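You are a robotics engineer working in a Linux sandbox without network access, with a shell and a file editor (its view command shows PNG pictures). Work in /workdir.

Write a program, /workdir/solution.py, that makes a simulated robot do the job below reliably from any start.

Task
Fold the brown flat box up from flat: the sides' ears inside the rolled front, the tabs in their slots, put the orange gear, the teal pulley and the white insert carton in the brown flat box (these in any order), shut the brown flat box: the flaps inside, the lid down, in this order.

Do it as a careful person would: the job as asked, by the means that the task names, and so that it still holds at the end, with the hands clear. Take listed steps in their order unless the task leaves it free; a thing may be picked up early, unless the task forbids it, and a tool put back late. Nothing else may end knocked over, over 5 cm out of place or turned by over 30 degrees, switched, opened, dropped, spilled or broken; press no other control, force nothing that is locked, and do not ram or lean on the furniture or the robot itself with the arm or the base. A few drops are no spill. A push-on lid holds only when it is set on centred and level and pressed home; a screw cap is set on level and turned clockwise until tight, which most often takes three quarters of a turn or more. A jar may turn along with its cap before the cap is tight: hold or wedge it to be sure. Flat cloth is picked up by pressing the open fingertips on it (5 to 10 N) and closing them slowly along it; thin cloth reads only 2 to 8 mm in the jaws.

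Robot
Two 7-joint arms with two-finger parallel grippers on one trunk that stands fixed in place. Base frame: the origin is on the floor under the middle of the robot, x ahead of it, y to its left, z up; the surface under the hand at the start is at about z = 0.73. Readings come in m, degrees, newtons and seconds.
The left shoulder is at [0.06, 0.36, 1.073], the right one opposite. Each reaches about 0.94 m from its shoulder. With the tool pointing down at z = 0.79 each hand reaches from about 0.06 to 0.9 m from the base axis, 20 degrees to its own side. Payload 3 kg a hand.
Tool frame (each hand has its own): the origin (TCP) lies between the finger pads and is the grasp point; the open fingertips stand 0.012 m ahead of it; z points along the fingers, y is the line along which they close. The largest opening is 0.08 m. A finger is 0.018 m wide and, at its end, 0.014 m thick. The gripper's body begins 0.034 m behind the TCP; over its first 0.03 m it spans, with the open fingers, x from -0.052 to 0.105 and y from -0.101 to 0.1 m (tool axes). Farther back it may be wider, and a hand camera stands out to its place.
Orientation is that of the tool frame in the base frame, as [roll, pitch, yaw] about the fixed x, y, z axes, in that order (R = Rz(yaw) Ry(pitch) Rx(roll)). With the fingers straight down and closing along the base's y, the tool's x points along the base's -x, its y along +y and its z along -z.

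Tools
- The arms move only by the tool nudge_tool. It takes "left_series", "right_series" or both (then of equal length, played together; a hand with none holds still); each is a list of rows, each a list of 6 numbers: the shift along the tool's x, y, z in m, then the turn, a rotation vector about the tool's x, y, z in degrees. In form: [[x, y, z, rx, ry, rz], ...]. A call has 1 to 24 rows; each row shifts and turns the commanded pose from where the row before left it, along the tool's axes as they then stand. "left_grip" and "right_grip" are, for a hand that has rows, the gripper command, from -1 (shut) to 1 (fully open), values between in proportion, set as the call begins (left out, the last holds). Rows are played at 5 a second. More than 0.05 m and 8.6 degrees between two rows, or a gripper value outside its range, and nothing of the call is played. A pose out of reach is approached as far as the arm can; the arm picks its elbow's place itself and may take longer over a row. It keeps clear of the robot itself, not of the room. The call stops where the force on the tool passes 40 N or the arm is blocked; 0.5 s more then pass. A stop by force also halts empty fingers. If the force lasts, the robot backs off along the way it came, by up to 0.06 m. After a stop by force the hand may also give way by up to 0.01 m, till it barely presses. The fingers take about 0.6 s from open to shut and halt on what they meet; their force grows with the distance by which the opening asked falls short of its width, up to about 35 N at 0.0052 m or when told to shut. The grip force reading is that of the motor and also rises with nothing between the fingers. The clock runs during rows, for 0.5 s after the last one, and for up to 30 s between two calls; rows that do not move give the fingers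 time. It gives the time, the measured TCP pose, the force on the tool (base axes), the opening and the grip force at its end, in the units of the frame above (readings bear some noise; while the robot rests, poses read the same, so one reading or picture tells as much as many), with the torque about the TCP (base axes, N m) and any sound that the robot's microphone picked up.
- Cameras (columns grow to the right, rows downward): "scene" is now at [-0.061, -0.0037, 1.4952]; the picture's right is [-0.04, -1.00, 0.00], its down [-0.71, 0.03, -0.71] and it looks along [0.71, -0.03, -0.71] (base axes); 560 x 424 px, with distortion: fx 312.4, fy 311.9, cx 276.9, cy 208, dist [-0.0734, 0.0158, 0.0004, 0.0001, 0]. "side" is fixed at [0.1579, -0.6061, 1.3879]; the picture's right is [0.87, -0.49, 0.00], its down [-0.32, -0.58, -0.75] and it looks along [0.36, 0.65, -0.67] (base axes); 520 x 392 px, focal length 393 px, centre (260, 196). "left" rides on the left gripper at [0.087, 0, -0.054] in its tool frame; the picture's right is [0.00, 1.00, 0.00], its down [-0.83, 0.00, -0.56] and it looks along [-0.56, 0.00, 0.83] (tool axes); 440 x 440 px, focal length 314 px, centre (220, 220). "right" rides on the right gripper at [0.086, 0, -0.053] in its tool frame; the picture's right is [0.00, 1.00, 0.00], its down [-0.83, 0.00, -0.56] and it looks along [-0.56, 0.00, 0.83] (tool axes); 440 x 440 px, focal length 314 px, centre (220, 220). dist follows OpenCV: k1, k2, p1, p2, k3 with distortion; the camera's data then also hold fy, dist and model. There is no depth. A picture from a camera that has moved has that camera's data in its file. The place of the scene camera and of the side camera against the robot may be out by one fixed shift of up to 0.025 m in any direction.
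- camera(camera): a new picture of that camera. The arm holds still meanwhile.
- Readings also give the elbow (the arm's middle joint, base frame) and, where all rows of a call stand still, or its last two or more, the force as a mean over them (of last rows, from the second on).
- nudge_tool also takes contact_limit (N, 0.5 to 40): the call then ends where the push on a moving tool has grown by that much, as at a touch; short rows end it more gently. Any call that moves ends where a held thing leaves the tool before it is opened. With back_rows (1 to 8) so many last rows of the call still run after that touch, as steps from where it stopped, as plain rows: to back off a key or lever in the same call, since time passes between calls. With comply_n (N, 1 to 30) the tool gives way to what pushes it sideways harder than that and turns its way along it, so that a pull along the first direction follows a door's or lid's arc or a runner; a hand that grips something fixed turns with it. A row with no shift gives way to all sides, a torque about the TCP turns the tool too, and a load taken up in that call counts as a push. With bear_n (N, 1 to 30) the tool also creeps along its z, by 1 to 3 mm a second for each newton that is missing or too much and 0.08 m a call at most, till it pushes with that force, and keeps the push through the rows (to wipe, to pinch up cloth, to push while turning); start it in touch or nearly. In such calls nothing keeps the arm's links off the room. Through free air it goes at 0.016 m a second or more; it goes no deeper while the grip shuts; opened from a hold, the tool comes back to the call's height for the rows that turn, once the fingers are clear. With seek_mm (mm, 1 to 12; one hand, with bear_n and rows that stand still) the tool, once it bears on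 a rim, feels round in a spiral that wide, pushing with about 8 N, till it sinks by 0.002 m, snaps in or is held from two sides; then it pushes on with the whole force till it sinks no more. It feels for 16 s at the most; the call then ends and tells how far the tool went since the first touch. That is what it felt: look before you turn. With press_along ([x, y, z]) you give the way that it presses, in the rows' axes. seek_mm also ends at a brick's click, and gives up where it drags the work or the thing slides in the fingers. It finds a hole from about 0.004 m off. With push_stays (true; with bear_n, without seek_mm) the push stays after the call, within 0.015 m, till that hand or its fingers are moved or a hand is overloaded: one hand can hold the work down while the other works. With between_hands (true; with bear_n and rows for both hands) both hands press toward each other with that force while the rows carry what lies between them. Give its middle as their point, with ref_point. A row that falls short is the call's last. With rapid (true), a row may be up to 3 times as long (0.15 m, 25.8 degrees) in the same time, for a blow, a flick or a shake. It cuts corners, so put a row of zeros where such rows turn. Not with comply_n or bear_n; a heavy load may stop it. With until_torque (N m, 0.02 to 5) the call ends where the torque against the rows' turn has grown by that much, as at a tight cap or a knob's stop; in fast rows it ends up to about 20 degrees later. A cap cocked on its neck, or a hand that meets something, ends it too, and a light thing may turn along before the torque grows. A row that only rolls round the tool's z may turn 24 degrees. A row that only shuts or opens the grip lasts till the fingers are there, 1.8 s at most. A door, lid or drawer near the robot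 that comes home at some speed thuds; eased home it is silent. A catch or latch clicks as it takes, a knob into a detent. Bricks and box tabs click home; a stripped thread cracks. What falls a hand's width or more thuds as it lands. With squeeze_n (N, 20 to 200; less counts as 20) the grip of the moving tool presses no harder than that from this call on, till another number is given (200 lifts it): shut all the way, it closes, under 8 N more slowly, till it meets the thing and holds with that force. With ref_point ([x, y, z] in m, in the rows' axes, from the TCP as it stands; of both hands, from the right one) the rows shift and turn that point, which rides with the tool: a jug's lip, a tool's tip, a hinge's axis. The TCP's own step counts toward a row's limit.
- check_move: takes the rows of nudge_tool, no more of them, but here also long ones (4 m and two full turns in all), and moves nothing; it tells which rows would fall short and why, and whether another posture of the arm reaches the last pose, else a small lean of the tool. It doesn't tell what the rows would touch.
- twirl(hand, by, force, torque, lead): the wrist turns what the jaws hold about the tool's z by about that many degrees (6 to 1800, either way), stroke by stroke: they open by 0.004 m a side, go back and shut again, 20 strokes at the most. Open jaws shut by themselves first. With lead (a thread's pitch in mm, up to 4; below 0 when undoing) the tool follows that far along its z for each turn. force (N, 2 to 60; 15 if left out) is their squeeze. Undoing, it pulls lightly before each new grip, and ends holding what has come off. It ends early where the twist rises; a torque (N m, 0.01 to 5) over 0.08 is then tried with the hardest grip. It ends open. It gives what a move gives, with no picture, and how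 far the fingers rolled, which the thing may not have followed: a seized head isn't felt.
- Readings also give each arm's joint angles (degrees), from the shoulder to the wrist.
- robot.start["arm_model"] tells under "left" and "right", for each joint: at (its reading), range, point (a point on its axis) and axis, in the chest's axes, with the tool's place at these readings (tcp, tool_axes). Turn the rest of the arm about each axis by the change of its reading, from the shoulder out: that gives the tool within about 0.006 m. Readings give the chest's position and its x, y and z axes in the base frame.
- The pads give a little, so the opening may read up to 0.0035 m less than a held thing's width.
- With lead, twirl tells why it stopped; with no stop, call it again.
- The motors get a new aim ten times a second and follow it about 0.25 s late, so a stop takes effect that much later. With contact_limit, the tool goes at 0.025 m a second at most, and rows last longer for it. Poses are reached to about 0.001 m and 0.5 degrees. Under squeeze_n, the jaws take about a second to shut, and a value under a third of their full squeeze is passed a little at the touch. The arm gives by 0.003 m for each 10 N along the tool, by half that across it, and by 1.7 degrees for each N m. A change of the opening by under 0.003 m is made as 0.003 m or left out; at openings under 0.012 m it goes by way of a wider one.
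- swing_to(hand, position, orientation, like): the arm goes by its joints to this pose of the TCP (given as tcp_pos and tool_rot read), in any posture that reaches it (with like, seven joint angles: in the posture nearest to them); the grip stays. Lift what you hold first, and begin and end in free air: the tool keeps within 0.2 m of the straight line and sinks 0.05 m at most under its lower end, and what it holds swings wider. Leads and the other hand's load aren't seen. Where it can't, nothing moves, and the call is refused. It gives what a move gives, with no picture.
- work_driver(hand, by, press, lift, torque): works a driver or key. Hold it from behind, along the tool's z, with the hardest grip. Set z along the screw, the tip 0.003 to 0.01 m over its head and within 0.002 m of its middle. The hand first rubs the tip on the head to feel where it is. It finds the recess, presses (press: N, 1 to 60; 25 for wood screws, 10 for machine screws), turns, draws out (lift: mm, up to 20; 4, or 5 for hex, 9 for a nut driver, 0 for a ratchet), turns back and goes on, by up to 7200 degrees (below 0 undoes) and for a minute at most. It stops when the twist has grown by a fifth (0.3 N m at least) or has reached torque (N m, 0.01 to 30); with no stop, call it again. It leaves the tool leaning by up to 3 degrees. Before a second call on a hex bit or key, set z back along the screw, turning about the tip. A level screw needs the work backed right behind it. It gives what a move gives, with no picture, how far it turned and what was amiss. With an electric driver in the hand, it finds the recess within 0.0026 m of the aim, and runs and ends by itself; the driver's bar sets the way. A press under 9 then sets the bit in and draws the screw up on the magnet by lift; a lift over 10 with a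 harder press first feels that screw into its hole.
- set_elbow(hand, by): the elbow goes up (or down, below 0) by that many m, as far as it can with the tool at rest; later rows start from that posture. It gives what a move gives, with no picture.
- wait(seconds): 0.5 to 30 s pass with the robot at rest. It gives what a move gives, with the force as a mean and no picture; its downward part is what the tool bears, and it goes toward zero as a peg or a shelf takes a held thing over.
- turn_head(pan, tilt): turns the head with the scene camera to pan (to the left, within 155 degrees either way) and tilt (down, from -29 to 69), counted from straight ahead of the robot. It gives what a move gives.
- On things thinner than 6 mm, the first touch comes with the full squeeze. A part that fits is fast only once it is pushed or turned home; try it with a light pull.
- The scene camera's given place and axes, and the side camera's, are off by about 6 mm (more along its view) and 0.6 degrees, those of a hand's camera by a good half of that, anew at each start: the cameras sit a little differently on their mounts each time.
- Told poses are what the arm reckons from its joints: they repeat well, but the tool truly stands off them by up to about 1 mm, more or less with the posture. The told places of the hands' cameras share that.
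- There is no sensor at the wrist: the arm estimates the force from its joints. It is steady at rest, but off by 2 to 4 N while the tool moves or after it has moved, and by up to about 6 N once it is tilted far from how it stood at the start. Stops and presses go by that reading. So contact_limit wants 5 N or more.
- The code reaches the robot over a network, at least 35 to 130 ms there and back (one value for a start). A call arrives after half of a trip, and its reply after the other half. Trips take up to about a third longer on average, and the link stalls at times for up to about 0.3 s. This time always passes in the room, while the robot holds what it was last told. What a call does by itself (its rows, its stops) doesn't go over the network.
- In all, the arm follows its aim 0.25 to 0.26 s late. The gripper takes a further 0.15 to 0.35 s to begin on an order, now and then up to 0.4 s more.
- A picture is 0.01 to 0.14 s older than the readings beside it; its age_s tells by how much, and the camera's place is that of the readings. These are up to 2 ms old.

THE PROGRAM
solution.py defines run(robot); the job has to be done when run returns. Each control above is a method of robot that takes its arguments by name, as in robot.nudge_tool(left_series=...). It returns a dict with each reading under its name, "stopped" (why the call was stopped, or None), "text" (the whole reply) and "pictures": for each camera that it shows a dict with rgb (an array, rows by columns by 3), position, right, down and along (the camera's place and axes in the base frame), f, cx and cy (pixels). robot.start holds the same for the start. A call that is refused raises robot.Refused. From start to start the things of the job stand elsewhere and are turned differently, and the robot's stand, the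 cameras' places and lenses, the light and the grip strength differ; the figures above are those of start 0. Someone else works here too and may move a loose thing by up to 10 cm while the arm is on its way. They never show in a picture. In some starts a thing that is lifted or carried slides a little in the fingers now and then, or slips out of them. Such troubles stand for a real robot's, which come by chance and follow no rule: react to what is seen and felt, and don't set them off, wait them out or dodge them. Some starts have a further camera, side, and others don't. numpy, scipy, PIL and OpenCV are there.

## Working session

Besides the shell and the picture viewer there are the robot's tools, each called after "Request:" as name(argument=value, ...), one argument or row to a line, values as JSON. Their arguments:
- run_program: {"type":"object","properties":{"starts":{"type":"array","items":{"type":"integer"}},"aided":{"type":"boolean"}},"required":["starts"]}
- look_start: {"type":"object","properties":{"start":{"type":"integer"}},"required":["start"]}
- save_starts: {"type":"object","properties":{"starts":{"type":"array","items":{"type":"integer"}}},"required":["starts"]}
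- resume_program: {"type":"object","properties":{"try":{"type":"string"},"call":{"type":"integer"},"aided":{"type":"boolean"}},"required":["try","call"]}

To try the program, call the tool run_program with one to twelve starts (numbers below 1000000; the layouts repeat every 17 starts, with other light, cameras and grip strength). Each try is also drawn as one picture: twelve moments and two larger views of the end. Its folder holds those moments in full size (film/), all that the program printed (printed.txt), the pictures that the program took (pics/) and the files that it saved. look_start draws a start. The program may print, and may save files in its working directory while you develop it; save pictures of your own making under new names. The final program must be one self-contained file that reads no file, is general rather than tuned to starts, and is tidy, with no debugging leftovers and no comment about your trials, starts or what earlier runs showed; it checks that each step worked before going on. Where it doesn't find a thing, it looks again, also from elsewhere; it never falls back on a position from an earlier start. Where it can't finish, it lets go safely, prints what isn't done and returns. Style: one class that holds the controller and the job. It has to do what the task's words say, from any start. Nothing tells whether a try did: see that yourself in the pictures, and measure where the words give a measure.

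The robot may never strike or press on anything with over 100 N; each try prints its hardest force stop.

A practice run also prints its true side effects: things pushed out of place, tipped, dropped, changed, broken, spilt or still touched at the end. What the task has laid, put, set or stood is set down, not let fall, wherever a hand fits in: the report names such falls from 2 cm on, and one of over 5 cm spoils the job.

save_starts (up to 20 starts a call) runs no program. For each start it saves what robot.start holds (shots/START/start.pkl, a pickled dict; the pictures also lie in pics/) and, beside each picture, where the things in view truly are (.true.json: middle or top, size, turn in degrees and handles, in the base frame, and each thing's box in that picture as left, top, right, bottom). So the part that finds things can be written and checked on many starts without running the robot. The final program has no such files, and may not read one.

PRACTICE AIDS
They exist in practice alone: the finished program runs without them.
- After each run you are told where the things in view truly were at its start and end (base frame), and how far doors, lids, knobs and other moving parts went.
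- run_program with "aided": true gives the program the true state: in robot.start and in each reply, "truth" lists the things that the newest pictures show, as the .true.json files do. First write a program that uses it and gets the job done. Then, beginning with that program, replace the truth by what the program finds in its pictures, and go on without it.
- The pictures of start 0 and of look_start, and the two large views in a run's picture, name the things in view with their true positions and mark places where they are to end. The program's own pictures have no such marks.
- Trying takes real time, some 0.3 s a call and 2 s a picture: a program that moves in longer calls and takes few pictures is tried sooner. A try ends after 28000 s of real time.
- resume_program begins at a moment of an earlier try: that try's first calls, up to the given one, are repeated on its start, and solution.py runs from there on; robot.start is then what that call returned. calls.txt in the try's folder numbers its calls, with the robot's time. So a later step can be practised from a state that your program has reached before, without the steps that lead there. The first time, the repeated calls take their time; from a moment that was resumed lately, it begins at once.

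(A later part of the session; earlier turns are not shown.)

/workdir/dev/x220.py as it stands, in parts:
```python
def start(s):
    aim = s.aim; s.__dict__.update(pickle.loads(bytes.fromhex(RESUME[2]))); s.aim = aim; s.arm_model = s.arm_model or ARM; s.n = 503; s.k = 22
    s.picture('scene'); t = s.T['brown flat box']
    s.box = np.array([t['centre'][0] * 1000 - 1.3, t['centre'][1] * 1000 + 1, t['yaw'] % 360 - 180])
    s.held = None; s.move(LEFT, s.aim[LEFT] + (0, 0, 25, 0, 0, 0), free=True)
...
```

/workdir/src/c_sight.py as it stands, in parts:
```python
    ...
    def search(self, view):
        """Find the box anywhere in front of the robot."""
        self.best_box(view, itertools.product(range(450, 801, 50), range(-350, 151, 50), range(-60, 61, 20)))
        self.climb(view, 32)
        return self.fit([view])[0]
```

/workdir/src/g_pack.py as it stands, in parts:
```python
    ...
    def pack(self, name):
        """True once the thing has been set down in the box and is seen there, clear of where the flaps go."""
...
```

View /workdir/v/m.png

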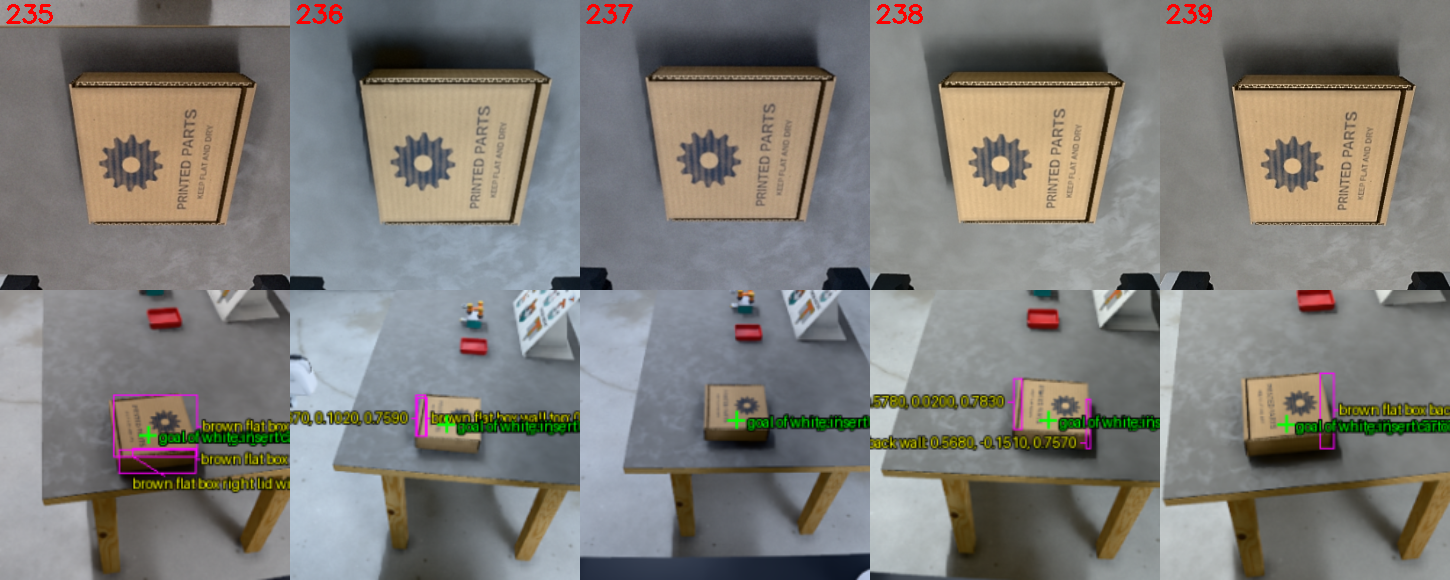

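```bash
cd /workdir && python3 - <<'EOF'
import glob,re,cv2,numpy as np
rows=[]
for r in (224,225,233,236,237):
    d=glob.glob(f'runs/09[789]_start{r}')[0]
    fs=sorted(glob.glob(d+'/pics/*.png')); s=''.join(re.search(r'_(.)[a-z]*\.png',f).group(1) for f in fs)
    m=re.search(r'(l+)r+$',s); sel=fs[m.start(1):m.end(1)]
    ims=[]
    for f in sel:
        im=cv2.resize(cv2.imread(f)[:360],(220,180),interpolation=cv2.INTER_AREA); cv2.putText(im,f'{r}:{f.split("/")[-1][:3]}',(3,14),0,0.5,(0,0,255),2); ims.append(im)
    ims+=[np.zeros((180,220,3),np.uint8)]*(9-len(ims)); rows.append(np.hstack(ims))
cv2.imwrite('v/pack.png',np.vstack(rows))
EOF
```

```text
(no output)
```

View /workdir/v/pack.png

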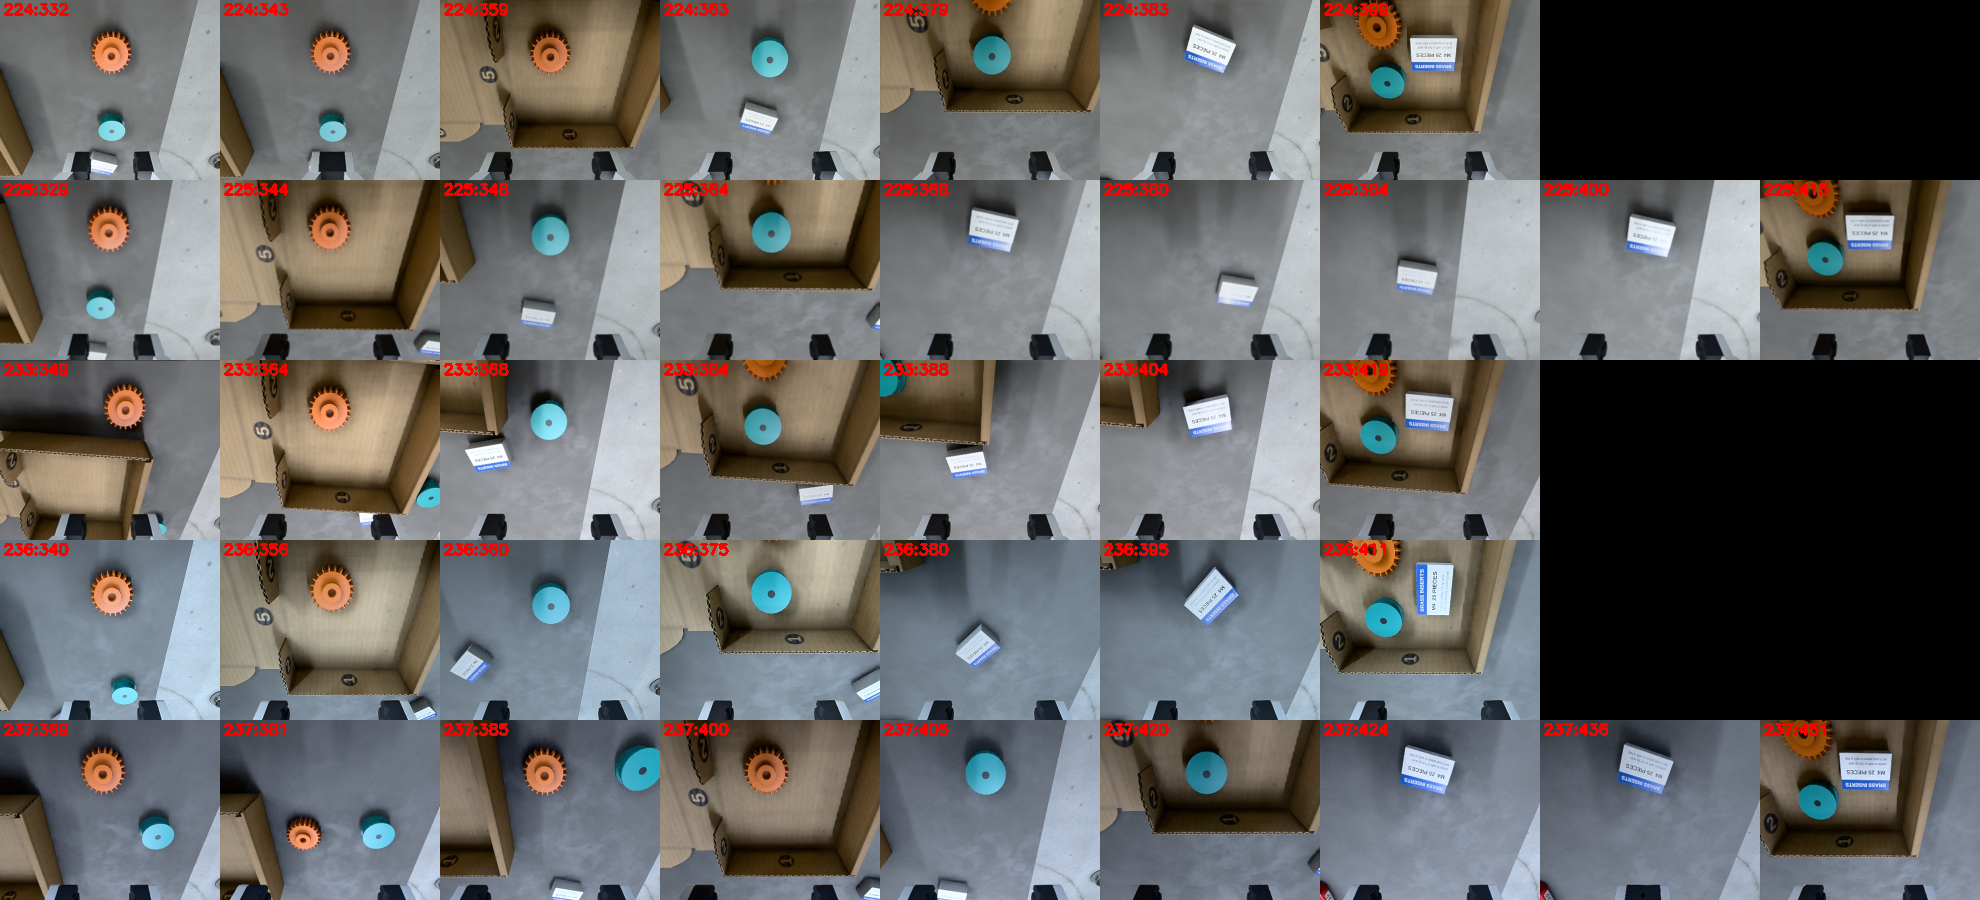

